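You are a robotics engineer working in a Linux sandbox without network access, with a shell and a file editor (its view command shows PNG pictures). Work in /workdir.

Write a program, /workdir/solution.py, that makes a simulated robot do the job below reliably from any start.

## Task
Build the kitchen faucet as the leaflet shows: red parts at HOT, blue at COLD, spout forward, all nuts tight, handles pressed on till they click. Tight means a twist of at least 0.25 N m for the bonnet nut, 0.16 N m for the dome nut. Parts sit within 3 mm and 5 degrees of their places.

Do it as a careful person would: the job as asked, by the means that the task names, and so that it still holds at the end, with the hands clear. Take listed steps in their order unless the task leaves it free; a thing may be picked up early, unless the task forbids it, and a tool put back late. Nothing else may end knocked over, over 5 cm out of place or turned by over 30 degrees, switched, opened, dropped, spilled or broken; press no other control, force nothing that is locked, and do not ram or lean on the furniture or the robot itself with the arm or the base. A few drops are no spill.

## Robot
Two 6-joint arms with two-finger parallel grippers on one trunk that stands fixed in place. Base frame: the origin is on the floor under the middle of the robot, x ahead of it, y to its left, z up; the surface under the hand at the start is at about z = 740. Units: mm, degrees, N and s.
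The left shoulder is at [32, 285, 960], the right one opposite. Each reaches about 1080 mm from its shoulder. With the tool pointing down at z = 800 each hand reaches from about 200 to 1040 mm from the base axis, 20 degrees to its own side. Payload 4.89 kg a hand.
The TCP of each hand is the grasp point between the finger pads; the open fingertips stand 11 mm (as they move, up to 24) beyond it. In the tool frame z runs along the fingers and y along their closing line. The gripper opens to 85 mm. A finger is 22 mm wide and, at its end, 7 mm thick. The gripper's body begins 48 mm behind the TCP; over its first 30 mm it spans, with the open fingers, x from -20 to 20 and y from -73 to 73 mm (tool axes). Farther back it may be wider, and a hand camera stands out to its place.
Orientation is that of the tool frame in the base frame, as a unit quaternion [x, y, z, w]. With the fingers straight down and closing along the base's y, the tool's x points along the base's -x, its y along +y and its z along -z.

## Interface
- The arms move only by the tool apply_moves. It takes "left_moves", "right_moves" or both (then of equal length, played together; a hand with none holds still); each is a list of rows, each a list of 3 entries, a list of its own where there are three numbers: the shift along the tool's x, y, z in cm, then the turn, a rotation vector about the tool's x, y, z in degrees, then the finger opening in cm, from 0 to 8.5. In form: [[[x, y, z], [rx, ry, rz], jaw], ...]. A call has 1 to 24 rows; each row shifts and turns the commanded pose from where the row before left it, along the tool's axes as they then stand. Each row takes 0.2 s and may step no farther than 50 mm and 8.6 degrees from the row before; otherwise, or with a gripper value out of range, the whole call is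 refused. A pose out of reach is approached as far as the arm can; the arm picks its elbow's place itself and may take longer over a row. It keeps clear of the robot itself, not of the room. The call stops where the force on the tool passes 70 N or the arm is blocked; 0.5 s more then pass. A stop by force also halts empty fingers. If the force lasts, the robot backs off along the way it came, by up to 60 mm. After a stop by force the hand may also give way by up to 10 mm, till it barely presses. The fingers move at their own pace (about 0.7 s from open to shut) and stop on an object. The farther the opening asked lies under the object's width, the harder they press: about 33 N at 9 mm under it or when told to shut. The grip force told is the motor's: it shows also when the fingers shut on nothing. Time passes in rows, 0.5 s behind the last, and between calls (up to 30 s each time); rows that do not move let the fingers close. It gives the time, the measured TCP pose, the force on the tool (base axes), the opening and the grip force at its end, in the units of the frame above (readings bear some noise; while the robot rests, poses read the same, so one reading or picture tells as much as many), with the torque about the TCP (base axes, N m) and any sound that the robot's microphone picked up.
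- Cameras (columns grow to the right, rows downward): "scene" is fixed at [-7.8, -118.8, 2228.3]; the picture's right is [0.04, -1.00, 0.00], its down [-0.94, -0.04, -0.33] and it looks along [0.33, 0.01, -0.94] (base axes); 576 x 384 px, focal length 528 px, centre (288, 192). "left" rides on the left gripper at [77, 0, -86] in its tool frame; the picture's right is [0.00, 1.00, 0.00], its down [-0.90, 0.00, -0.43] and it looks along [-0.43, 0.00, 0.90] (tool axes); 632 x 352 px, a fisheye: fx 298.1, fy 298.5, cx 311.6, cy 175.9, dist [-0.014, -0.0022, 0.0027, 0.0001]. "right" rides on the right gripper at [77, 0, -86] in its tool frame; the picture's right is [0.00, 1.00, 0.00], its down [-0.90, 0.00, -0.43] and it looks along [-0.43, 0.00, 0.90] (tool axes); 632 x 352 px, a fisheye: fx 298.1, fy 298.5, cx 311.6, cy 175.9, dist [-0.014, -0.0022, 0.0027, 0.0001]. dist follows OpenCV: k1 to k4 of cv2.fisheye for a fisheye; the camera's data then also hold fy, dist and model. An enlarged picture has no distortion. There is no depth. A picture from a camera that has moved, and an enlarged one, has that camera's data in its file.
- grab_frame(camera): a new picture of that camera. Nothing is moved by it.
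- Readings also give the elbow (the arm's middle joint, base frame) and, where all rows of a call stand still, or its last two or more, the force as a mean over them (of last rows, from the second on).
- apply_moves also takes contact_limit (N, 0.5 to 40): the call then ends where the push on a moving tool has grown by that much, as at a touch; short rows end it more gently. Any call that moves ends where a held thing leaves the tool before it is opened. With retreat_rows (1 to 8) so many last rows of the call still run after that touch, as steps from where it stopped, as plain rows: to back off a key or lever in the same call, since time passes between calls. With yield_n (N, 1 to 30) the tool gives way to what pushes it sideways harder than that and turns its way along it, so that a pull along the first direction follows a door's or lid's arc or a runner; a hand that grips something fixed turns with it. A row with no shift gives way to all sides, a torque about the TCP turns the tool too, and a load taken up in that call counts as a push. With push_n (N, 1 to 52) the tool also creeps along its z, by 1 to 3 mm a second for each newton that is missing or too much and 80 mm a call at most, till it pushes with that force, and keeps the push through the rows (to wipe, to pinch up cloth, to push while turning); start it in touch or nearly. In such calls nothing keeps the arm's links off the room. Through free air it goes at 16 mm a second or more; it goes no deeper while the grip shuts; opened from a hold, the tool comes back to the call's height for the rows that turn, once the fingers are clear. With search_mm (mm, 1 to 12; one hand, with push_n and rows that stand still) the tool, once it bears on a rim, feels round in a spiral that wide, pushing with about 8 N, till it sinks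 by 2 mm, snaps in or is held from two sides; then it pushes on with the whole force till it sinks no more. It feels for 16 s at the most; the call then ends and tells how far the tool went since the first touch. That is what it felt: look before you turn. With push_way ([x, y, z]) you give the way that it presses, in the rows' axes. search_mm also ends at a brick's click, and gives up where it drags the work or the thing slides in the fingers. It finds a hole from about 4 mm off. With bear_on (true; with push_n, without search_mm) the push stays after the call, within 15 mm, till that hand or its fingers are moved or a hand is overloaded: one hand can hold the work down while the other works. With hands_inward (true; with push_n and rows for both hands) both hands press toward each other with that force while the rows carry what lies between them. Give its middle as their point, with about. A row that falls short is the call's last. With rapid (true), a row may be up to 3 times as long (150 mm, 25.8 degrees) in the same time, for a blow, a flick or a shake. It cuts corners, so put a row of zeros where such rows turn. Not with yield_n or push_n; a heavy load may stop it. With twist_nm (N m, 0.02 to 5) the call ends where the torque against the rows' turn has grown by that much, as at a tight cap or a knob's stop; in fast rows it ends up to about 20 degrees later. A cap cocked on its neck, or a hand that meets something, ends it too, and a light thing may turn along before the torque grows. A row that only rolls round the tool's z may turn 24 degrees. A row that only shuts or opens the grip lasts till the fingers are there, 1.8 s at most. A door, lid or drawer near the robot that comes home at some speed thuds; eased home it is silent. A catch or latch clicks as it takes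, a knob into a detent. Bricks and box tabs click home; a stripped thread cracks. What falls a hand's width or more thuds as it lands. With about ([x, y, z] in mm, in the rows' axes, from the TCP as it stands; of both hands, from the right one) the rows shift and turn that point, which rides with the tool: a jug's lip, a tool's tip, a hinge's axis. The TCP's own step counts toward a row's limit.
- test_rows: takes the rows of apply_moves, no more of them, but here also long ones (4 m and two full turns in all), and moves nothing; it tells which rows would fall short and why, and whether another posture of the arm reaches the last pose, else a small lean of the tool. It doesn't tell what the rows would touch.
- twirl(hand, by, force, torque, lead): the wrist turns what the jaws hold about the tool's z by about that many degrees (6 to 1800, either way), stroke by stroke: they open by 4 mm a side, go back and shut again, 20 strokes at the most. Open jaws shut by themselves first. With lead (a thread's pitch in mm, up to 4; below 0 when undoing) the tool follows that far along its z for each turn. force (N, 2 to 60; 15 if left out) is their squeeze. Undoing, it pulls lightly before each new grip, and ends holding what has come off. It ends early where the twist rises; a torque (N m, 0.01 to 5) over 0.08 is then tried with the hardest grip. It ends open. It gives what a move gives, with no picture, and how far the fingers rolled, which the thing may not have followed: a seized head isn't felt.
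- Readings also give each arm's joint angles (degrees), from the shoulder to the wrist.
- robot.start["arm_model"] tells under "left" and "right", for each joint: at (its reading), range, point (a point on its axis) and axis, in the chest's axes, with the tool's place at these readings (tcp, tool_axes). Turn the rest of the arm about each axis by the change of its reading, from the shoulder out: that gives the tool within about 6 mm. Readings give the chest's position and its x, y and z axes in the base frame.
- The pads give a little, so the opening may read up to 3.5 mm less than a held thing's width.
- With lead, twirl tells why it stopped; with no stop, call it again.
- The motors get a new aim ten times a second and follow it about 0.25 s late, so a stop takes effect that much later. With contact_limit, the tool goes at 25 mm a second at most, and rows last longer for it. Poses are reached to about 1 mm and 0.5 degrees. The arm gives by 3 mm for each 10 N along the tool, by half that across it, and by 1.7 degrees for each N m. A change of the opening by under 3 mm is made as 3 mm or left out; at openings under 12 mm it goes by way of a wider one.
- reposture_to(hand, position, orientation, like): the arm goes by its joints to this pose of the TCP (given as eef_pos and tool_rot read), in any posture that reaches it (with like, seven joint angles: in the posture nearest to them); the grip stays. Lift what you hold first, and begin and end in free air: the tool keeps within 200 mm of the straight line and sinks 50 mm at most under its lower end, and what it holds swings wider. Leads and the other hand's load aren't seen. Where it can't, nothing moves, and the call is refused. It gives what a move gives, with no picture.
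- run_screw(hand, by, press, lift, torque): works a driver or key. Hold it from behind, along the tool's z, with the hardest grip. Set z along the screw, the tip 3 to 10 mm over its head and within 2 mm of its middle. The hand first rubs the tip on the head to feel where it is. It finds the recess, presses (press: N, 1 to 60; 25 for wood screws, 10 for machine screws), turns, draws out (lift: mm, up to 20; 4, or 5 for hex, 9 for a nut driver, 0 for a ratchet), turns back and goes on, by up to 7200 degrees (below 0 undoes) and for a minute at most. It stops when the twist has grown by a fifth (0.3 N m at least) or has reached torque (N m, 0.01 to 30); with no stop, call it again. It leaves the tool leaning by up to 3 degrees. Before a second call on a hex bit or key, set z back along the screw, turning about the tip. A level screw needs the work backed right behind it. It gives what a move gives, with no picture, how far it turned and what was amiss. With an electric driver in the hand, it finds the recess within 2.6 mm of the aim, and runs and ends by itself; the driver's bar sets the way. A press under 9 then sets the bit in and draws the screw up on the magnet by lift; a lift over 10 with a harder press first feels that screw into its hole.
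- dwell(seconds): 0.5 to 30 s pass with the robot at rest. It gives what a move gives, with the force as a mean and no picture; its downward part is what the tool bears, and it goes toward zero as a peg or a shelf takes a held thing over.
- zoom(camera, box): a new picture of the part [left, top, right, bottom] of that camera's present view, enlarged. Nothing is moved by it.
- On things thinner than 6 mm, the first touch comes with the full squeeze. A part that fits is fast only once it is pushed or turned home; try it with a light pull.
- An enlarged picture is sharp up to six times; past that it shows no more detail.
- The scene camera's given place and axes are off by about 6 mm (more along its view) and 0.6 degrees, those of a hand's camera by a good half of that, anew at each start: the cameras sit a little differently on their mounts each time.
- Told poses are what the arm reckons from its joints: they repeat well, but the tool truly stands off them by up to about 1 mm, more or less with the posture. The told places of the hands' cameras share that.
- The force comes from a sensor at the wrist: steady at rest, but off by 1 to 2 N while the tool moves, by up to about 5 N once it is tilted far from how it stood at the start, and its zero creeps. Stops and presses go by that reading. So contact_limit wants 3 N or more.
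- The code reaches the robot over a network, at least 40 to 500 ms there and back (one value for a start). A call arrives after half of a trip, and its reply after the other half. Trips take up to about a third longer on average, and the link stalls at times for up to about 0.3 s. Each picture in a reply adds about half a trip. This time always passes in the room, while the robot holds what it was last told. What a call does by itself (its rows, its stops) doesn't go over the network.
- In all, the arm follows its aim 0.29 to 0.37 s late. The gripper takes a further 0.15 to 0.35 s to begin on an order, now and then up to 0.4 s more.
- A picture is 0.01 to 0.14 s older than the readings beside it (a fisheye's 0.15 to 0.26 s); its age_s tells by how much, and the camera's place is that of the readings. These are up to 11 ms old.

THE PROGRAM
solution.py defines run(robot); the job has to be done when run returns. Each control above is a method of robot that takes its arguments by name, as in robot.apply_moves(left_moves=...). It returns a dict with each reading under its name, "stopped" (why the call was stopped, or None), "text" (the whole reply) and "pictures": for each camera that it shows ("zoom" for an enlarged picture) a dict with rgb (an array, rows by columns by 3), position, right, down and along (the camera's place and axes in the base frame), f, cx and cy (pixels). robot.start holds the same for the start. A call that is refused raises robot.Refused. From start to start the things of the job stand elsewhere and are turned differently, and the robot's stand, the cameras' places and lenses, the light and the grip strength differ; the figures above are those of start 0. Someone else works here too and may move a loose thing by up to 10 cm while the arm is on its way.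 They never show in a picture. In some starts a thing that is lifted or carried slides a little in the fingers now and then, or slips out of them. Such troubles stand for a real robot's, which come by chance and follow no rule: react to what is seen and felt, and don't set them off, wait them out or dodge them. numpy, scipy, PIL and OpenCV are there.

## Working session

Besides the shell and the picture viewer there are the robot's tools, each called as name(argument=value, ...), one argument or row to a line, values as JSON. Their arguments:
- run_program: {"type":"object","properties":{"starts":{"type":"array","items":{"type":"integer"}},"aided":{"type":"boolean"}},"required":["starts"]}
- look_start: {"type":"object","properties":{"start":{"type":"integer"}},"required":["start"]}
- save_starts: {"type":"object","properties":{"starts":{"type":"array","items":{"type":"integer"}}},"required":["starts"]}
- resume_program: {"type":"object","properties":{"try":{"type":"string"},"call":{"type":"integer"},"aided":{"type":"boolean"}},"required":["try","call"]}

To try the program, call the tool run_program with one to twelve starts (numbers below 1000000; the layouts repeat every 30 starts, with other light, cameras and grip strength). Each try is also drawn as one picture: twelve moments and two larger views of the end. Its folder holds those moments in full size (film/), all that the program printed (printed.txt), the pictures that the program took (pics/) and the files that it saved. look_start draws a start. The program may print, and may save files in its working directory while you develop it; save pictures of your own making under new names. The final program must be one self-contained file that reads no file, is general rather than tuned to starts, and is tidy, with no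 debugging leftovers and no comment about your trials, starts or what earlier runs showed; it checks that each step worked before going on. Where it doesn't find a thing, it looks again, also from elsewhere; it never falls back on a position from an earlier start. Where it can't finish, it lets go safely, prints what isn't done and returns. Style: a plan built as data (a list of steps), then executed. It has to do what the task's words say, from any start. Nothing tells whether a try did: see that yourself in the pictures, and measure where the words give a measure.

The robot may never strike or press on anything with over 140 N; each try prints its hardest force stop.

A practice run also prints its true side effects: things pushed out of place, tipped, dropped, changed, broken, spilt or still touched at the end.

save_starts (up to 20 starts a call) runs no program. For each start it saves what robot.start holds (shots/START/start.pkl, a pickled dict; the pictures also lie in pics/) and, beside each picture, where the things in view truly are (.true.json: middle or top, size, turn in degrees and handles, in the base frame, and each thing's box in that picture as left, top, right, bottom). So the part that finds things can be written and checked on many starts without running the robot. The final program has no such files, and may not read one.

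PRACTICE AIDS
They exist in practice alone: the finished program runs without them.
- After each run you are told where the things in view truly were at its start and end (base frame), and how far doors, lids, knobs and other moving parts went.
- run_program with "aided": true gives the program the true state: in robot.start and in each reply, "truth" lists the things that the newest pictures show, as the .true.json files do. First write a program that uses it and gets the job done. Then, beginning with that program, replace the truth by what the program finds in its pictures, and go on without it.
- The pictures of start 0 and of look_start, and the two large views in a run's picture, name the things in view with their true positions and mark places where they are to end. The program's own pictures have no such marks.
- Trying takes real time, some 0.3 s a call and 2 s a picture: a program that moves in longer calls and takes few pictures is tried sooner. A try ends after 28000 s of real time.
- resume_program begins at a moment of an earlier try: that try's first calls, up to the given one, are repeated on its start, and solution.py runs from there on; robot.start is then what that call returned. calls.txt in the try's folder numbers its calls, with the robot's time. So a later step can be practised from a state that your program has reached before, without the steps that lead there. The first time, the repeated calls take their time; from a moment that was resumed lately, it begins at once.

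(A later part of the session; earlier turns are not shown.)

View /workdir/pics/a.png

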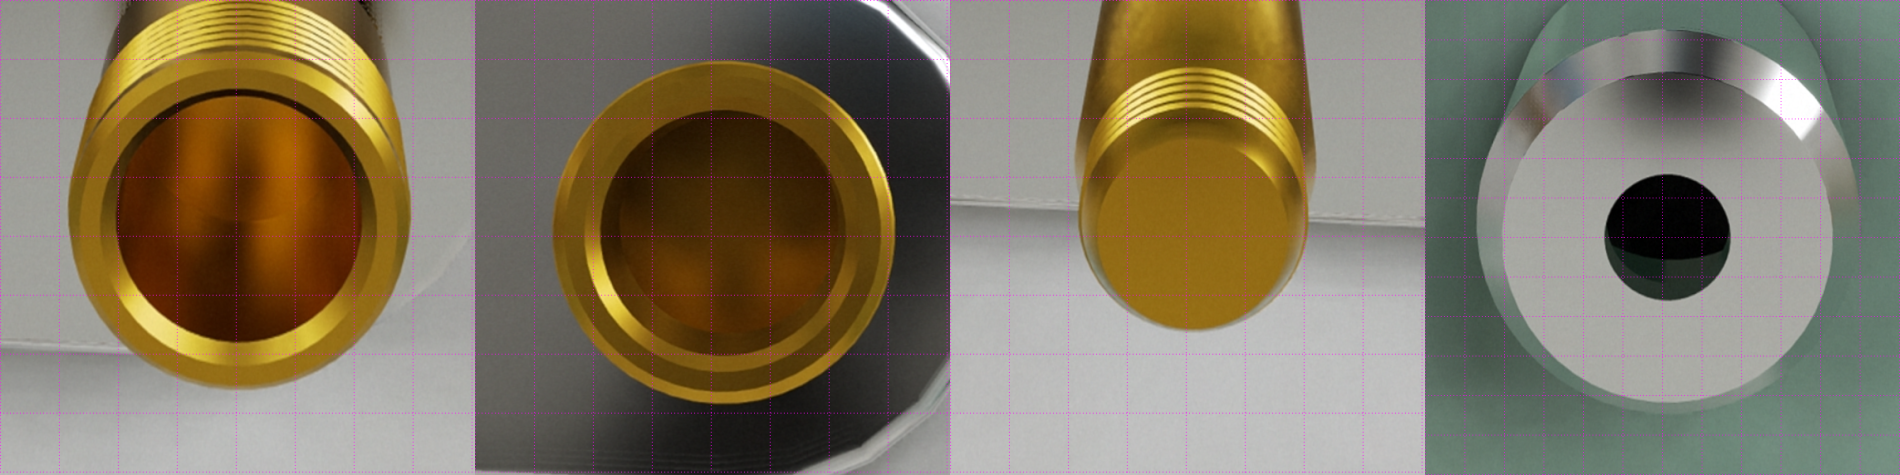

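View /workdir/pics/b.png

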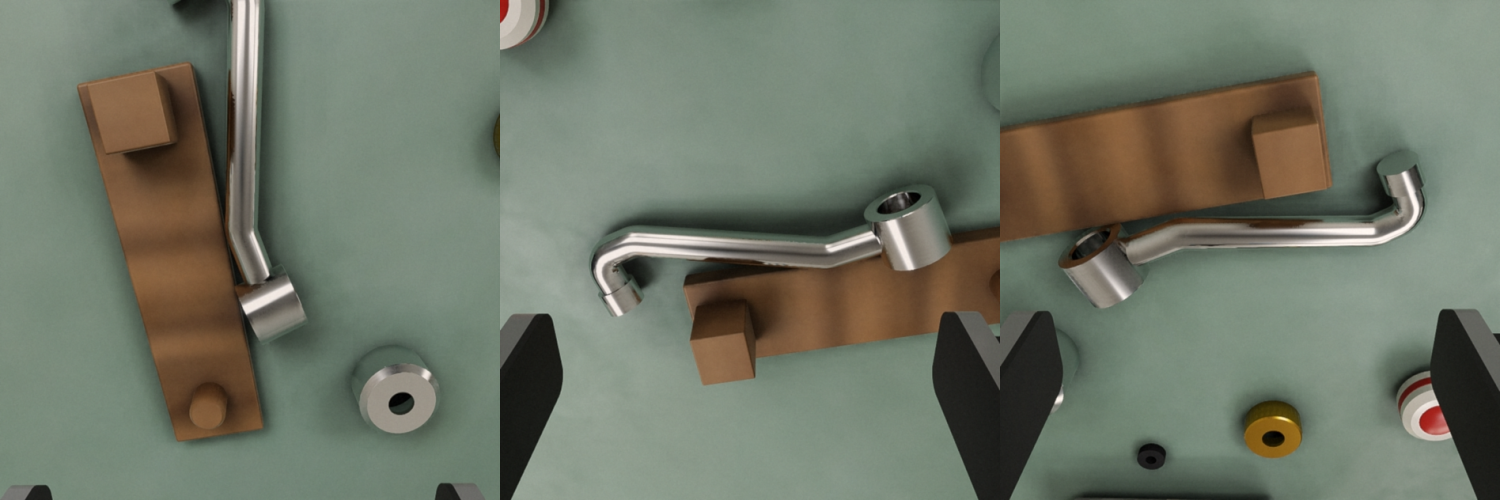

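```bash
cd /workdir; ls; ls dev src runs; wc -l src/* dev/*.py; cat src/00_head.py src/10_hand.py
```

```text
dev
obs.pkl
pics
runs
shots
solution.py
start0
t1.py
t2.py
t3.py
t4.py
tools_show.py
dev:
__pycache__
core.py
lib0.py
lv.py
mount0.pkl
sheet.py
src

runs:
002_start0
003_start0
004_start0
005_start0
006_start0
007_start0
008_start0
009_start11
009_start3
009_start5
009_start6
009_start7
009_start9
  26 dev/core.py
  54 dev/lib0.py
  23 dev/lv.py
  14 dev/sheet.py
 117 totalls: cannot access 'src': No such file or directory
wc: 'src/*': No such file or directory
cat: src/00_head.py: No such file or directory
cat: src/10_hand.py: No such file or directory
```

```bash
cd /workdir; cat src/20_shapes.py src/25_parts.py src/30_calib.py; cat dev/core.py dev/lv.py
```

```text
import glob as _g
for _f in sorted(_g.glob('/workdir/dev/src/*.py')):
    exec(compile(open(_f).read(), _f, 'exec'))
import pickle
np.set_printoptions(precision=2, suppress=True, linewidth=200)
def truth(r,name):
    return [t for t in r['truth'] if t['name']==name]
def dump(views,name):
    pickle.dump(views,open(name,'wb'))
class Rec:
    """robot wrapper that remembers the truth it is told"""
    def __init__(s,robot):
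        s.r=robot; s.start=robot.start; s.Refused=robot.Refused; s.things={}; s.note(robot.start)
    def note(s,r):
        for t in r.get('truth') or []: s.things[(t['name'],tuple(t['centre']))]=t
        s.last=r
        return r
    def __getattr__(s,k):
        f=getattr(s.r,k)
        return lambda **kw: s.note(f(**kw))
def pack(log):
    for e in log:
        v=e['view']
        if isinstance(v.rgb,np.ndarray) and v.rgb.ndim==3: v.rgb=cv2.imencode('.png',v.rgb)[1].ravel()
        v.blurred={}
    return log
import sys; sys.path.insert(0,'/workdir/dev')
from core import *
def tile(ims,out,cols,size,labels=None):
    T=[]
    for i,im in enumerate(ims):
        t=cv2.resize(np.ascontiguousarray(im),(size,int(size*im.shape[0]/im.shape[1])),interpolation=cv2.INTER_AREA)
        if labels: cv2.putText(t,str(labels[i]),(3,12),0,0.42,(255,255,0),1)
        T.append(t)
    while len(T)%cols: T.append(T[0]*0)
    cv2.imwrite(out,np.vstack([np.hstack(T[i:i+cols]) for i in range(0,len(T),cols)])[...,::-1])
def load(path,M=None):
    log,th=pickle.load(open(path,'rb'))
    for e in log:
        e['view'].blurred={}
        if e['view'].rgb.ndim==1: e['view'].rgb=cv2.imdecode(e['view'].rgb,1)
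        if M: e['view'].mount_at(M[e['hand']])
    return log,th
def overlay(view,shape,pose,im=None,col=(255,0,255),hidden=None,rad=1):
    im=view.rgb.copy() if im is None else im
    p,t=shape.edges(pose.local(view.place)); p=pose.apply(p); s=shown_in(view,p)
    if hidden: s&=~hidden(view.place,p)
    for u in view.project(p[s]): cv2.circle(im,(int(u[0]*16),int(u[1]*16)),int(rad*16),col,-1,cv2.LINE_AA,4)
    return imcat: src/20_shapes.py: No such file or directory
cat: src/25_parts.py: No such file or directory
cat: src/30_calib.py: No such file or directory
```

```bash
cd /workdir; cat solution.py; cat tools_show.py; python3 tools_show.py | head -60
```

```text
import sys, os, re, time
sys.path.insert(0,'/workdir/dev')
from core import *
def run(robot):
    t0=time.time()
    robot=Rec(robot)
    L,R=Hand(robot,'left'),Hand(robot,'right')
    log=[]
    def keep(tag,H,v,**kw): log.append(dict(tag=tag,hand=H.name,view=v,**kw)); return v
    for H in (L,R): H.move([430,H.side*430,1080],tool())
    for H in (L,R):
        for x,y in ((400,430),(660,420),(540,140),(380,140)):
            H.move([x,H.side*y,1080],tool())
            keep('survey',H,H.look(np.array([x-20.,H.side*y,TABLE]),330))
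        H.move([430,H.side*430,1080],tool())
    b=truth(robot.start,'faucet body')[0]; c=np.array(b['centre']); by=b['yaw']+90; Rb=turn(UP*by)
    W={'HOT':c+Rb@[-51,99,-13],'COLD':c+Rb@[-51,-99,-13]}
    P=[c+Rb@[0,100,25],c+Rb@[0,0,49],c+Rb@[0,-100,25]]
    M={}
    things=list(robot.things.values())
    for H in (L,R):
        s=H.side; near,far=('HOT','COLD') if s>0 else ('COLD','HOT')
        mid=(W['HOT']+W['COLD'])/2; S=[]
        for (p,yaw,ws) in ((at(mid,1000),-90*s,W),(at(mid,1000),90*s,W),(at(W[far],870),90*s,(far,)),(at(W[far],845),0,(far,)),(at(W[near],880),-90*s,(near,)),(at(W[near],845),0,(near,)),(at(W[near],880),90*s,(near,))):
            H.move(p,tool(yaw))
            for w in ws:
                v=keep('cal',H,H.look(W[w],48),word=w,X=W[w]); px=letters(v,w,W[w],by)
                if px is not None: S.append((v,w,px))
        H.mount,pl,r=solve_mount(S); M[H.name]=H.mount; print(H.name,len(S),H.mount,round(r,3),pl['HOT'].mean(0),pl['COLD'].mean(0))
        H.move(at(H.place,880),tool())
        for i in ((0,1,2) if s>0 else (2,1,0)):
            for dx,dz,lean in ((0,55,0),(70,70,0)) if i!=1 else ((0,45,0),):
                H.move(P[i]+[dx,0,dz],tool(0,lean)); keep('post',H,H.look(P[i]-[0,0,5],25),i=i,X=P[i])
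        H.move(at(H.place,900))
        for t in sorted(things,key=lambda t:s*t['centre'][1]):
            X=np.array(t['centre'])
            if (X[1]>0)!=(s>0) or t['name'] in('faucet body','leaflet','spout rest','washer board'): continue
            if t['name']=='swing spout':
                for d,yaw,lean in (([70,0,220],0,0),([0,60,170],-90,0),([0,-60,170],90,0)):
                    p=X+d; out=p[:2]-H.base[:2]; p[:2]=H.base[:2]+unit(out)*max(290,np.linalg.norm(out))
                    H.move(p,tool(yaw,lean)); keep('spout',H,H.look(X,125),thing=t)
                continue
            if t['name'] in('bonnet nut','hot handle','slip ring','cold cartridge') and s>0 and len(log)%2: continue
            p=at(X,t['foot_top_z'][1]+70); out=p[:2]-H.base[:2]; n=np.linalg.norm(out)
            if n<285: p[:2]=H.base[:2]+out/n*285
            H.move(at(p,900),tool()); H.move(p); keep('part',H,H.look(X,38),thing=t)
            if t['name']=='seat washer' and t['centre'][2]>744:
                H.move(p+[0,0,10],tool(80*s)); keep('part',H,H.look(X,38),thing=t)
            H.move(at(p,900),tool())
        H.move(at(H.place,1000),tool())
        H.move([430,H.side*430,1080],tool())
    dump((pack(log),(things,M)),'log.pkl'); print('real',time.time()-t0)
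import json, glob, sys
for s in range(20):
    things={}
    for c in ('scene','left','right'):
        d=json.load(open(f'shots/{s}/pics/000_{c}.true.json'))
        for t in d['things']:
            things[(t['name'],tuple(t['centre']))]=t
    print('START',s)
    out=[]
    for k in sorted(things):
        t=things[k]
        out.append(f"{t['name']}{[int(x) for x in t['centre']]} y{t['yaw']:.0f}"+(f" t{t['tilt']}" if t['tilt'] else '')+(f" sz{t['size']} {t['foot_top_z']}" if t['name'] in('swing spout','spout rest','faucet body') else ''))
    print('  '+'; '.join(out))
START 0
  bonnet nut[356, -142, 747] y-54; bonnet nut[386, 233, 747] y-74; cold cartridge[433, 389, 763] y-40; cold handle[444, 307, 753] y-100; dome nut[675, 349, 751] y-85; faucet body[550, -6, 789] y-92 sz[320.0, 150.0, 98.0] [740.0, 838.0]; hot cartridge[448, -299, 763] y35; hot handle[368, -357, 753] y-131; seat washer[422, -232, 743] y-57; seat washer[649, 276, 743] y86; slip ring[386, 25, 757] y-90; slip ring[386, 95, 757] y-90; spout rest[620, -428, 763] y-105 sz[60.0, 215.0, 46.0] [740.0, 786.0]; swing spout[669, -508, 775] y0 t17 sz[38.0, 195.0, 78.0] [708.0, 841.0]; valve cover[539, 249, 758] y-104; valve cover[737, -255, 758] y166
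START 1
  bonnet nut[309, -78, 747] y-133; bonnet nut[502, 357, 747] y-47; cold cartridge[389, 101, 763] y150; cold handle[421, 414, 753] y17; dome nut[521, 438, 751] y104; faucet body[515, 100, 789] y-90 sz[320.0, 150.0, 98.0] [740.0, 838.0]; hot cartridge[630, -205, 763] y61; hot handle[335, -184, 753] y-61; leaflet[767, 207, 873] y-78; seat washer[352, 426, 743] y96; seat washer[516, -146, 743] y-146; slip ring[305, 168, 757] y-85; slip ring[311, 98, 757] y-85; swing spout[359, -317, 775] y-72 t17 sz[38.0, 195.0, 78.0] [708.0, 841.0]; valve cover[451, 528, 758] y106; valve cover[660, -66, 758] y164
START 2
  bonnet nut[423, 240, 747] y-98; bonnet nut[498, -156, 747] y-80; cold cartridge[323, 334, 763] y-50; cold handle[322, 263, 753] y76; dome nut[562, 466, 751] y76; faucet body[544, 71, 789] y-90 sz[320.0, 150.0, 98.0] [740.0, 838.0]; hot cartridge[363, -111, 763] y-33; hot handle[343, -343, 753] y12; leaflet[766, 183, 873] y-81; seat washer[337, 176, 743] y167; seat washer[451, 328, 743] y-144; slip ring[357, 31, 757] y-101; slip ring[370, 99, 757] y-101; swing spout[551, -338, 766] y-113 t12 sz[38.0, 195.0, 78.0] [708.0, 825.0]; valve cover[342, -179, 758] y-32; valve cover[578, 297, 758] y-60
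START 3
  bonnet nut[348, -186, 747] y-16; bonnet nut[485, 247, 747] y-42; cold cartridge[463, 147, 763] y-68; cold handle[356, 314, 753] y-9; dome nut[437, 359, 751] y-92; faucet body[515, -50, 789] y-90 sz[320.0, 150.0, 98.0] [740.0, 838.0]; hot cartridge[341, -334, 763] y176; hot handle[355, -444, 753] y122; seat washer[385, 154, 747] y53 t28; seat washer[388, 10, 749] y-7; slip ring[354, 59, 757] y-86; slip ring[359, -11, 757] y-86; swing spout[521, -477, 775] y-20 t17 sz[38.0, 195.0, 78.0] [709.0, 840.0]; valve cover[411, -269, 758] y81; valve cover[680, 234, 758] y40; washer board[356, 24, 747] y-86
START 4
  bonnet nut[437, -191, 747] y-8; bonnet nut[580, 205, 747] y-103; cold cartridge[381, 374, 763] y-108; cold handle[376, 222, 753] y101; dome nut[593, 419, 751] y-21; faucet body[598, -31, 789] y-88 sz[320.0, 150.0, 98.0] [740.0, 838.0]; hot cartridge[691, -252, 763] y102; hot handle[352, -158, 753] y75; seat washer[453, -72, 743] y-178; seat washer[575, 169, 743] y-144; slip ring[398, 74, 757] y-86; slip ring[403, 4, 757] y-86; spout rest[622, -325, 763] y-95 sz[60.0, 215.0, 46.0] [740.0, 786.0]; swing spout[607, -357, 787] y-112 t5 sz[38.0, 195.0, 78.0] [740.0, 834.0]; valve cover[343, -292, 758] y-62; valve cover[653, 206, 758] y169
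START 5
  bonnet nut[391, -278, 747] y-140; bonnet nut[440, 231, 747] y29; cold cartridge[332, 83, 763] y0; cold handle[323, 347, 753] y-147; dome nut[390, 348, 751] y-99; faucet body[460, -13, 789] y-88 sz[320.0, 150.0, 98.0] [740.0, 838.0]; hot cartridge[516, -212, 763] y180; hot handle[285, -318, 753] y98; seat washer[258, -52, 754] y-7 t34; seat washer[292, -395, 743] y177; slip ring[239, -22, 757] y-85; slip ring[244, -92, 757] y-85; spout rest[552, -422, 763] y-98 sz[60.0, 215.0, 46.0] [740.0, 786.0]; swing spout[513, -515, 774] y-22 t17 sz[38.0, 195.0, 78.0] [708.0, 840.0]; valve cover[505, -289, 758] y88; valve cover[543, 302, 758] y-104
START 6
  bonnet nut[603, -285, 747] y-125; bonnet nut[701, 225, 747] y-77; cold cartridge[544, 192, 763] y-95; cold handle[602, 320, 753] y-86; dome nut[777, 321, 751] y-24; faucet body[735, 8, 789] y-103 sz[320.0, 150.0, 98.0] [740.0, 838.0]; hot cartridge[842, -244, 763] y-159; hot handle[606, -382, 753] y-112; seat washer[529, -228, 743] y-119; seat washer[752, -247, 743] y-22; slip ring[555, 3, 757] y-87; slip ring[559, -67, 757] y-87; swing spout[859, -312, 755] y168 t90 sz[38.0, 195.0, 78.0] [731.0, 779.0]; valve cover[710, 394, 758] y119; valve cover[766, -488, 758] y77; washer board[557, -32, 747] y-87
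START 7
  bonnet nut[400, -109, 747] y49; bonnet nut[401, 330, 747] y52; cold cartridge[314, 318, 763] y169; cold handle[319, 414, 753] y6; dome nut[387, 526, 751] y-58; faucet body[499, 101, 789] y-87 sz[320.0, 150.0, 98.0] [740.0, 838.0]; hot cartridge[226, -80, 763] y-169; hot handle[327, -95, 753] y-173; seat washer[299, 221, 748] y-11 t34; seat washer[366, 125, 747] y65 t24; slip ring[326, 123, 757] y-89; slip ring[328, 53, 757] y-89; spout rest[503, -218, 763] y-80 sz[60.0, 215.0, 46.0] [740.0, 786.0]; swing spout[527, -282, 783] y143 t2 sz[38.0, 195.0, 78.0] [740.0, 826.0]; valve cover[537, -129, 758] y92; valve cover[639, 313, 758] y-176
START 8
  bonnet nut[548, -260, 747] y-147; bonnet nut[572, 125, 747] y31; cold cartridge[611, 216, 763] y32; cold handle[565, 322, 753] y135; dome nut[789, 404, 751] y5; faucet body[706, 14, 789] y-86 sz[320.0, 150.0, 98.0] [740.0, 838.0]; hot cartridge[532, -413, 763] y48; hot handle[450, -242, 753] y-91; seat washer[513, -152, 749] y-81; seat washer[543, 40, 743] y179; slip ring[457, -20, 757] y-81; slip ring[469, -89, 757] y-81; swing spout[774, -404, 772] y-99 t7 sz[38.0, 195.0, 78.0] [722.0, 822.0]; valve cover[667, -209, 758] y-63; valve cover[776, 293, 758] y171; washer board[463, -54, 747] y-81
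START 9
  bonnet nut[394, -217, 747] y150; bonnet nut[407, 289, 747] y-112; cold cartridge[299, 374, 763] y-105; cold handle[251, 309, 753] y-119; dome nut[342, 454, 751] y163; faucet body[474, 16, 789] y-92 sz[320.0, 150.0, 98.0] [740.0, 838.0]; hot cartridge[345, -60, 763] y-168; hot handle[289, -245, 753] y-83; seat washer[481, -187, 743] y8; seat washer[490, 333, 743] y-170; slip ring[269, 72, 757] y-90; slip ring[270, 142, 757] y-90; spout rest[475, -410, 763] y-80 sz[60.0, 215.0, 46.0] [740.0, 786.0]; swing spout[406, -369, 755] y137 t96 sz[38.0, 195.0, 78.0] [729.0, 781.0]; valve cover[535, 243, 758] y-124; valve cover[545, -279, 758] y65
START 10
  bonnet nut[334, -88, 747] y95; bonnet nut[595, 267, 747] y70; cold cartridge[323, 385, 763] y-156; cold handle[389, 321, 753] y-51; dome nut[652, 359, 751] y143; faucet body[545, 16, 789] y-92 sz[320.0, 150.0, 98.0] [740.0, 838.0]; hot cartridge[341, -407, 763] y-41; hot handle[303, -204, 753] y-99; seat washer[398, 130, 743] y-114; seat washer[440, 251, 743] y-133; slip ring[302, 151, 757] y-89; slip ring[303, 81, 757] y-89; spout rest[493, -336, 763] y-96 sz[60.0, 215.0, 46.0] [740.0, 786.0]; swing spout[489, -300, 766] y-10 t12 sz[38.0, 195.0, 78.0] [708.0, 825.0]; valve cover[501, 460, 758] y-96; valve cover[683, -225, 758] y103
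START 11
  bonnet nut[401, 147, 747] y98; bonnet nut[424, -320, 747] y-117; cold cartridge[339, 224, 763] y-64; cold handle[421, 225, 753] y16; dome nut[456, 317, 751] y-118; faucet body[527, -46, 789] y-91 sz[320.0, 150.0, 98.0] [740.0, 838.0]; hot cartridge[375, -252, 763] y-68; hot handle[293, -398, 753] y172; seat washer[311, -129, 758] y36; seat washer[403, -353, 743] y-140; slip ring[299, -32, 757] y-84; slip ring[307, -101, 757] y-83; spout rest[529, -471, 763] y-99 sz[60.0, 215.0, 46.0] [740.0, 786.0]; swing spout[456, -535, 768] y-85 t24 sz[38.0, 195.0, 78.0] [706.0, 830.0]; valve cover[492, -267, 758] y90; valve cover[581, 185, 758] y-169
START 12
  bonnet nut[376, -302, 747] y-86; bonnet nut[585, 193, 747] y140; cold cartridge[364, 89, 763] y146; cold handle[319, 155, 753] y6; dome nut[522, 307, 751] y-22; faucet body[506, -44, 789] y-99 sz[320.0, 150.0, 98.0] [740.0, 838.0]; hot cartridge[500, -350, 763] y94; hot handle[251, -320, 753] y-73; seat washer[229, 275, 743] y38; seat washer[326, -100, 743] y-128; slip ring[234, -43, 757] y-89; slip ring[236, -113, 757] y-89; spout rest[453, -435, 763] y-90 sz[60.0, 215.0, 46.0] [740.0, 786.0]; swing spout[451, -518, 766] y107 t12 sz[38.0, 195.0, 78.0] [709.0, 824.0]; valve cover[430, 207, 758] y-88; valve cover[639, -258, 758] y-3
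START 13
  bonnet nut[350, 109, 747] y80; bonnet nut[539, -255, 747] y-35; cold cartridge[519, 355, 763] y104; cold handle[366, 362, 753] y155; dome nut[645, 315, 751] y31; faucet body[493, -21, 789] y-90 sz[320.0, 150.0, 98.0] [740.0, 838.0]; hot cartridge[639, -226, 763] y-2; hot handle[333, -315, 753] y-132; leaflet[777, 42, 873] y-95; seat washer[273, 114, 743] y-176; seat washer[418, 244, 743] y-39; slip ring[305, -148, 757] y-91; slip ring[306, -78, 757] y-91; swing spout[545, -480, 766] y77 t12 sz[38.0, 195.0, 78.0] [709.0, 824.0]; valve cover[453, -267, 758] y-30; valve cover[515, 227, 758] y-38
START 14
  bonnet nut[311, -157, 747] y167; bonnet nut[422, 231, 747] y-155; cold cartridge[290, 417, 763] y-128; cold handle[316, 325, 753] y-90; dome nut[535, 317, 751] y50; faucet body[503, 16, 789] y-77 sz[320.0, 150.0, 98.0] [740.0, 838.0]; hot cartridge[591, -262, 763] y89; hot handle[337, -318, 753] y47; seat washer[339, 17, 743] y-178; seat washer[351, -245, 743] y79; slip ring[250, -17, 757] y-94; slip ring[256, 53, 757] y-94; spout rest[504, -430, 763] y-122 sz[60.0, 215.0, 46.0] [740.0, 786.0]; swing spout[469, -460, 775] y-78 t17 sz[38.0, 195.0, 78.0] [708.0, 841.0]; valve cover[343, 209, 758] y-37; valve cover[492, -225, 758] y87
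START 15
  bonnet nut[448, -119, 747] y-64; bonnet nut[457, 350, 747] y12; cold cartridge[402, 272, 763] y80; cold handle[379, 421, 753] y-41; dome nut[520, 534, 751] y-157; faucet body[515, 100, 789] y-90 sz[320.0, 150.0, 98.0] [740.0, 838.0]; hot cartridge[317, -113, 763] y102; hot handle[310, -236, 753] y102; seat washer[395, 189, 743] y90; seat washer[468, 289, 743] y-19; slip ring[328, 131, 757] y-88; slip ring[331, 61, 757] y-88; spout rest[502, -285, 763] y-90 sz[60.0, 215.0, 46.0] [740.0, 786.0]; swing spout[496, -378, 766] y-88 t12 sz[38.0, 195.0, 78.0] [709.0, 824.0]; valve cover[553, 325, 758] y151; valve cover[554, -190, 758] y154
START 16
  bonnet nut[410, 289, 747] y-64; bonnet nut[526, -180, 747] y-119; cold cartridge[430, 381, 763] y-162; cold handle[266, 382, 753] y91; dome nut[571, 421, 751] y-54; faucet body[487, 33, 789] y-95 sz[320.0, 150.0, 98.0] [740.0, 838.0]; hot cartridge[241, -195, 763] y-119; hot handle[345, -279, 753] y149; leaflet[727, 109, 873] y-89; seat washer[259, 202, 743] y147; seat washer[343, -9, 743] y-111; slip ring[265, 57, 757] y-89; slip ring[267, -13, 757] y-89; swing spout[454, -330, 766] y14 t12 sz[38.0, 195.0, 78.0] [708.0, 825.0]; valve cover[351, -197, 758] y-155; valve cover[503, 311, 758] y-42
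START 17
  bonnet nut[383, 164, 747] y-179; bonnet nut[447, -162, 747] y166; cold cartridge[326, 418, 763] y-49; cold handle[348, 278, 753] y97; dome nut[424, 315, 751] y1; faucet body[609, 54, 789] y-78 sz[320.0, 150.0, 98.0] [740.0, 838.0]; hot cartridge[471, -34, 763] y92; hot handle[351, -239, 753] y-101; seat washer[433, 27, 743] y-137; seat washer[631, 289, 743] y90; slip ring[344, -44, 757] y-97; slip ring[353, 26, 757] y-97; spout rest[579, -336, 763] y-88 sz[60.0, 215.0, 46.0] [740.0, 786.0]; swing spout[691, -311, 766] y-112 t12 sz[38.0, 195.0, 78.0] [708.0, 825.0]; valve cover[492, 424, 758] y125; valve cover[565, -430, 758] y89
START 18
  bonnet nut[368, 375, 747] y161; bonnet nut[505, -131, 747] y-11; cold cartridge[393, 139, 763] y143; cold handle[336, 305, 753] y-4; dome nut[282, 474, 751] y-59; faucet body[526, 146, 789] y-85 sz[320.0, 150.0, 98.0] [740.0, 838.0]; hot cartridge[543, -242, 763] y-48; hot handle[292, -140, 753] y120; seat washer[324, -6, 743] y3; seat washer[396, 389, 743] y80; slip ring[249, 76, 757] y-96; slip ring[256, 145, 757] y-96; spout rest[413, -319, 763] y-87 sz[60.0, 215.0, 46.0] [740.0, 786.0]; swing spout[484, -405, 766] y127 t12 sz[38.0, 195.0, 78.0] [708.0, 825.0]; valve cover[382, -4, 758] y170; valve cover[433, 455, 758] y95
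START 19
  bonnet nut[391, 214, 747] y-148; bonnet nut[409, -115, 747] y94; cold cartridge[566, 326, 763] y-108; cold handle[423, 386, 753] y87; dome nut[638, 333, 751] y126; faucet body[541, 16, 789] y-96 sz[320.0, 150.0, 98.0] [740.0, 838.0]; hot cartridge[447, -229, 763] y-12; hot handle[320, -177, 753] y78; leaflet[795, -22, 873] y-96; seat washer[381, 323, 743] y-131; seat washer[397, -30, 743] y60; slip ring[302, 52, 757] y-92; slip ring[305, 122, 757] y-92; swing spout[625, -416, 775] y52 t17 sz[38.0, 195.0, 78.0] [708.0, 841.0]; valve cover[489, 330, 758] y92; valve cover[559, -218, 758] y-147
```

```bash
cd /workdir/dev; cat src/00_head.py src/10_hand.py
```

```text
"""Builds the kitchen faucet as its leaflet shows.

Lengths are in mm, angles in degrees, forces in N; places are in the base frame.
"""
import itertools
from dataclasses import dataclass, field

import cv2
import numpy as np
from scipy import ndimage
from scipy.optimize import least_squares
from scipy.spatial.transform import Rotation

TABLE = 740.0
UP = np.array([0.0, 0.0, 1.0])
DOWNWARD = np.diag([-1.0, 1.0, -1.0])


class Setback(Exception):
    """Something did not work out; the step may be tried again."""


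# ---------------------------------------------------------------- geometry

def turn(vector):
    """Rotation matrix of a rotation vector."""
    return Rotation.from_rotvec(np.asarray(vector, float), degrees=True).as_matrix()


def turn_of(matrix):
    return Rotation.from_matrix(matrix).as_rotvec(degrees=True)


def unit(vector):
    vector = np.asarray(vector, float)
    return vector / np.maximum(np.linalg.norm(vector, axis=-1, keepdims=True), 1e-9)


def wrap(angle):
    return (angle + 180.0) % 360.0 - 180.0


def heading(vector):
    return np.degrees(np.arctan2(vector[1], vector[0]))


def angle_between(a, b):
    return np.degrees(np.arccos(np.clip(unit(a) @ unit(b), -1.0, 1.0)))


def swing(a, b):
    """The least rotation that takes direction a to direction b."""
    axis = np.cross(a, b)
    if np.linalg.norm(axis) < 1e-6:
        axis = np.cross(a, [0.6, 0.48, 0.64])
    return turn(unit(axis) * angle_between(a, b))


def at(place, z):
    return np.array([place[0], place[1], z], float)


def gap(a, b):
    """Level distance between two places."""
    return float(np.hypot(a[0] - b[0], a[1] - b[1]))


def tool(yaw=0.0, lean=0.0):
    """Tool axes with the fingers down; a lean swings their tips away from the camera's side."""
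    return turn(UP * yaw) @ turn([0.0, -lean, 0.0]) @ DOWNWARD


def yaw_of(axes):
    """How far tool axes are turned about the vertical, whatever their lean."""
    return heading(-(swing(axes[:, 2], -UP) @ axes[:, 0]))


# ---------------------------------------------------------------- pictures

CAMERA_PLACE = np.array([76.7, 0.0, -86.1])
CAMERA_AXES = turn([0.0, -25.5, 0.0]) @ np.array([[0.0, -1.0, 0.0], [1.0, 0.0, 0.0], [0.0, 0.0, 1.0]])


class View:
    """An enlarged picture of a hand camera, with the hand's pose and opening."""

    def __init__(self, picture, opening, mount):
        self.rgb = np.asarray(picture["rgb"])
        self.focal = picture["f"]
        self.middle = np.array([picture["cx"], picture["cy"]]) - 0.5
        u, _, v = np.linalg.svd(np.array([picture[key] for key in ("right", "down", "along")]).T)
        self.tool_axes = u @ v @ CAMERA_AXES.T
        self.tool_place = np.array(picture["position"]) - self.tool_axes @ CAMERA_PLACE
        self.opening = opening
        self.blurred = {}
        self.mount_at(mount)

    def smoothed(self, sigma):
        """The picture's square root, which evens out light and shade, blurred by about sigma."""
        level = round(2 * np.log2(sigma))
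        if level not in self.blurred:
            self.blurred[level] = cv2.GaussianBlur(np.sqrt(self.rgb + np.float32(10)), (0, 0), 2 ** (level / 2))
        return self.blurred[level]

    def mount_at(self, mount):
        """Places the camera on the tool, given its shift and turn from the drawing."""
        self.place = self.tool_place + self.tool_axes @ (CAMERA_PLACE + mount[:3])
        self.axes = self.tool_axes @ turn(mount[3:]) @ CAMERA_AXES

    def project(self, points):
        local = (points - self.place) @ self.axes
        return self.middle + self.focal * local[..., :2] / np.maximum(local[..., 2:], 1e-3)

    def on_level(self, pixels, z):
        """Where the rays through the pixels meet the height z."""
        flat = (np.asarray(pixels, float) - self.middle) / self.focal
        rays = np.concatenate([flat, np.ones_like(flat[..., :1])], -1) @ self.axes.T
        return self.place + rays * (z - self.place[2]) / rays[..., 2:]


# ---------------------------------------------------------------- hands

def tip_length(opening):
    """How far the fingertips stand beyond the TCP."""
    return float(np.interp(opening, [10, 20, 30, 40, 50, 60, 70, 85],
                           [24.6, 24.4, 23.8, 22.8, 21.2, 19.2, 16.5, 11.1]))


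class Hand:
    def __init__(self, robot, name):
        self.robot, self.name = robot, name
        self.side = 1.0 if name == "left" else -1.0
        self.lens = robot.start["pictures"][name]
        self.base = np.array(robot.start["arm_model"][name]["point"][0])
        self.mount = np.zeros(6)
        self.jaw = 85.0
        self.read(robot.start)

    def read(self, reply):
        self.reply = reply
        self.place = np.array(reply[self.name + "_eef_pos"], float)
        self.axes = Rotation.from_quat(reply[self.name + "_tool_rot"]).as_matrix()
        self.force = np.array(reply[self.name + "_wrist_force"], float)
        self.opening = reply[self.name + "_opening"]
        return reply

    def rows(self, stops, jaw, stride=45.0, swivel=8.0):
        """Rows through stops (place, axes); the wrist never turns through its back."""
        place, axes, rows = self.place, self.axes, []
        for next_place, next_axes in stops:
            yaws = yaw_of(axes), yaw_of(next_axes)
            upright = turn(-UP * yaws[0]) @ axes
            tilt = turn_of(upright.T @ turn(-UP * yaws[1]) @ next_axes)
            sweep = abs(yaws[1] - yaws[0]) + np.linalg.norm(tilt)
            count = int(np.ceil(max(np.linalg.norm(next_place - place) / stride, sweep / swivel, 0.5)))
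            shift = (next_place - place) / count
            for share in np.arange(1, count + 1) / count:
                reached = turn(UP * (yaws[0] + share * (yaws[1] - yaws[0]))) @ upright @ turn(tilt * share)
                rows.append([(shift @ axes / 10).tolist(), turn_of(axes.T @ reached).tolist(), jaw / 10])
                axes = reached
            place = next_place
        return rows

    def play(self, rows, **options):
        for first in range(0, len(rows), 24):
            self.read(self.robot.apply_moves(**{self.name + "_moves": rows[first:first + 24]}, **options))
            if self.reply["stopped"]:
                break
        return self.reply

    def move(self, place, axes=None, stride=45.0, **options):
        axes = self.axes if axes is None else axes
        rows = self.rows([(np.asarray(place, float), axes)], self.jaw, stride)
        return self.play(rows if options else rows + self.still(2), **options)

    def still(self, count):
        return [[[0, 0, 0], [0, 0, 0], self.jaw / 10]] * count

    def hold(self, count=1, **options):
        return self.play(self.still(count), **options)

    def set_jaw(self, opening):
        self.jaw = float(np.clip(opening, 0.0, 85.0))
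        return self.hold()

    def look(self, point, radius):
        """An enlarged picture that shows about that radius round a point."""
        axes = self.axes @ turn(self.mount[3:]) @ CAMERA_AXES
        local = (point - self.place - self.axes @ (CAMERA_PLACE + self.mount[:3])) @ axes
        off_axis = np.arctan2(np.hypot(*local[:2]), local[2])
        middle = np.array([self.lens["cx"], self.lens["cy"]]) + self.lens["f"] * off_axis * unit(local[:2])
        half = max(self.lens["f"] * np.arctan(radius / np.linalg.norm(local)), 52.0)
        size = np.array(self.lens["rgb"].shape[1::-1])
        half = np.minimum(half, size / 2)
        middle = np.clip(middle, half, size - half)
        box = [int(round(edge)) for edge in (*(middle - half), *(middle + half))]
        picture = self.robot.zoom(camera=self.name, box=box)["pictures"]["zoom"]
        return View(picture, self.opening, self.mount)
```

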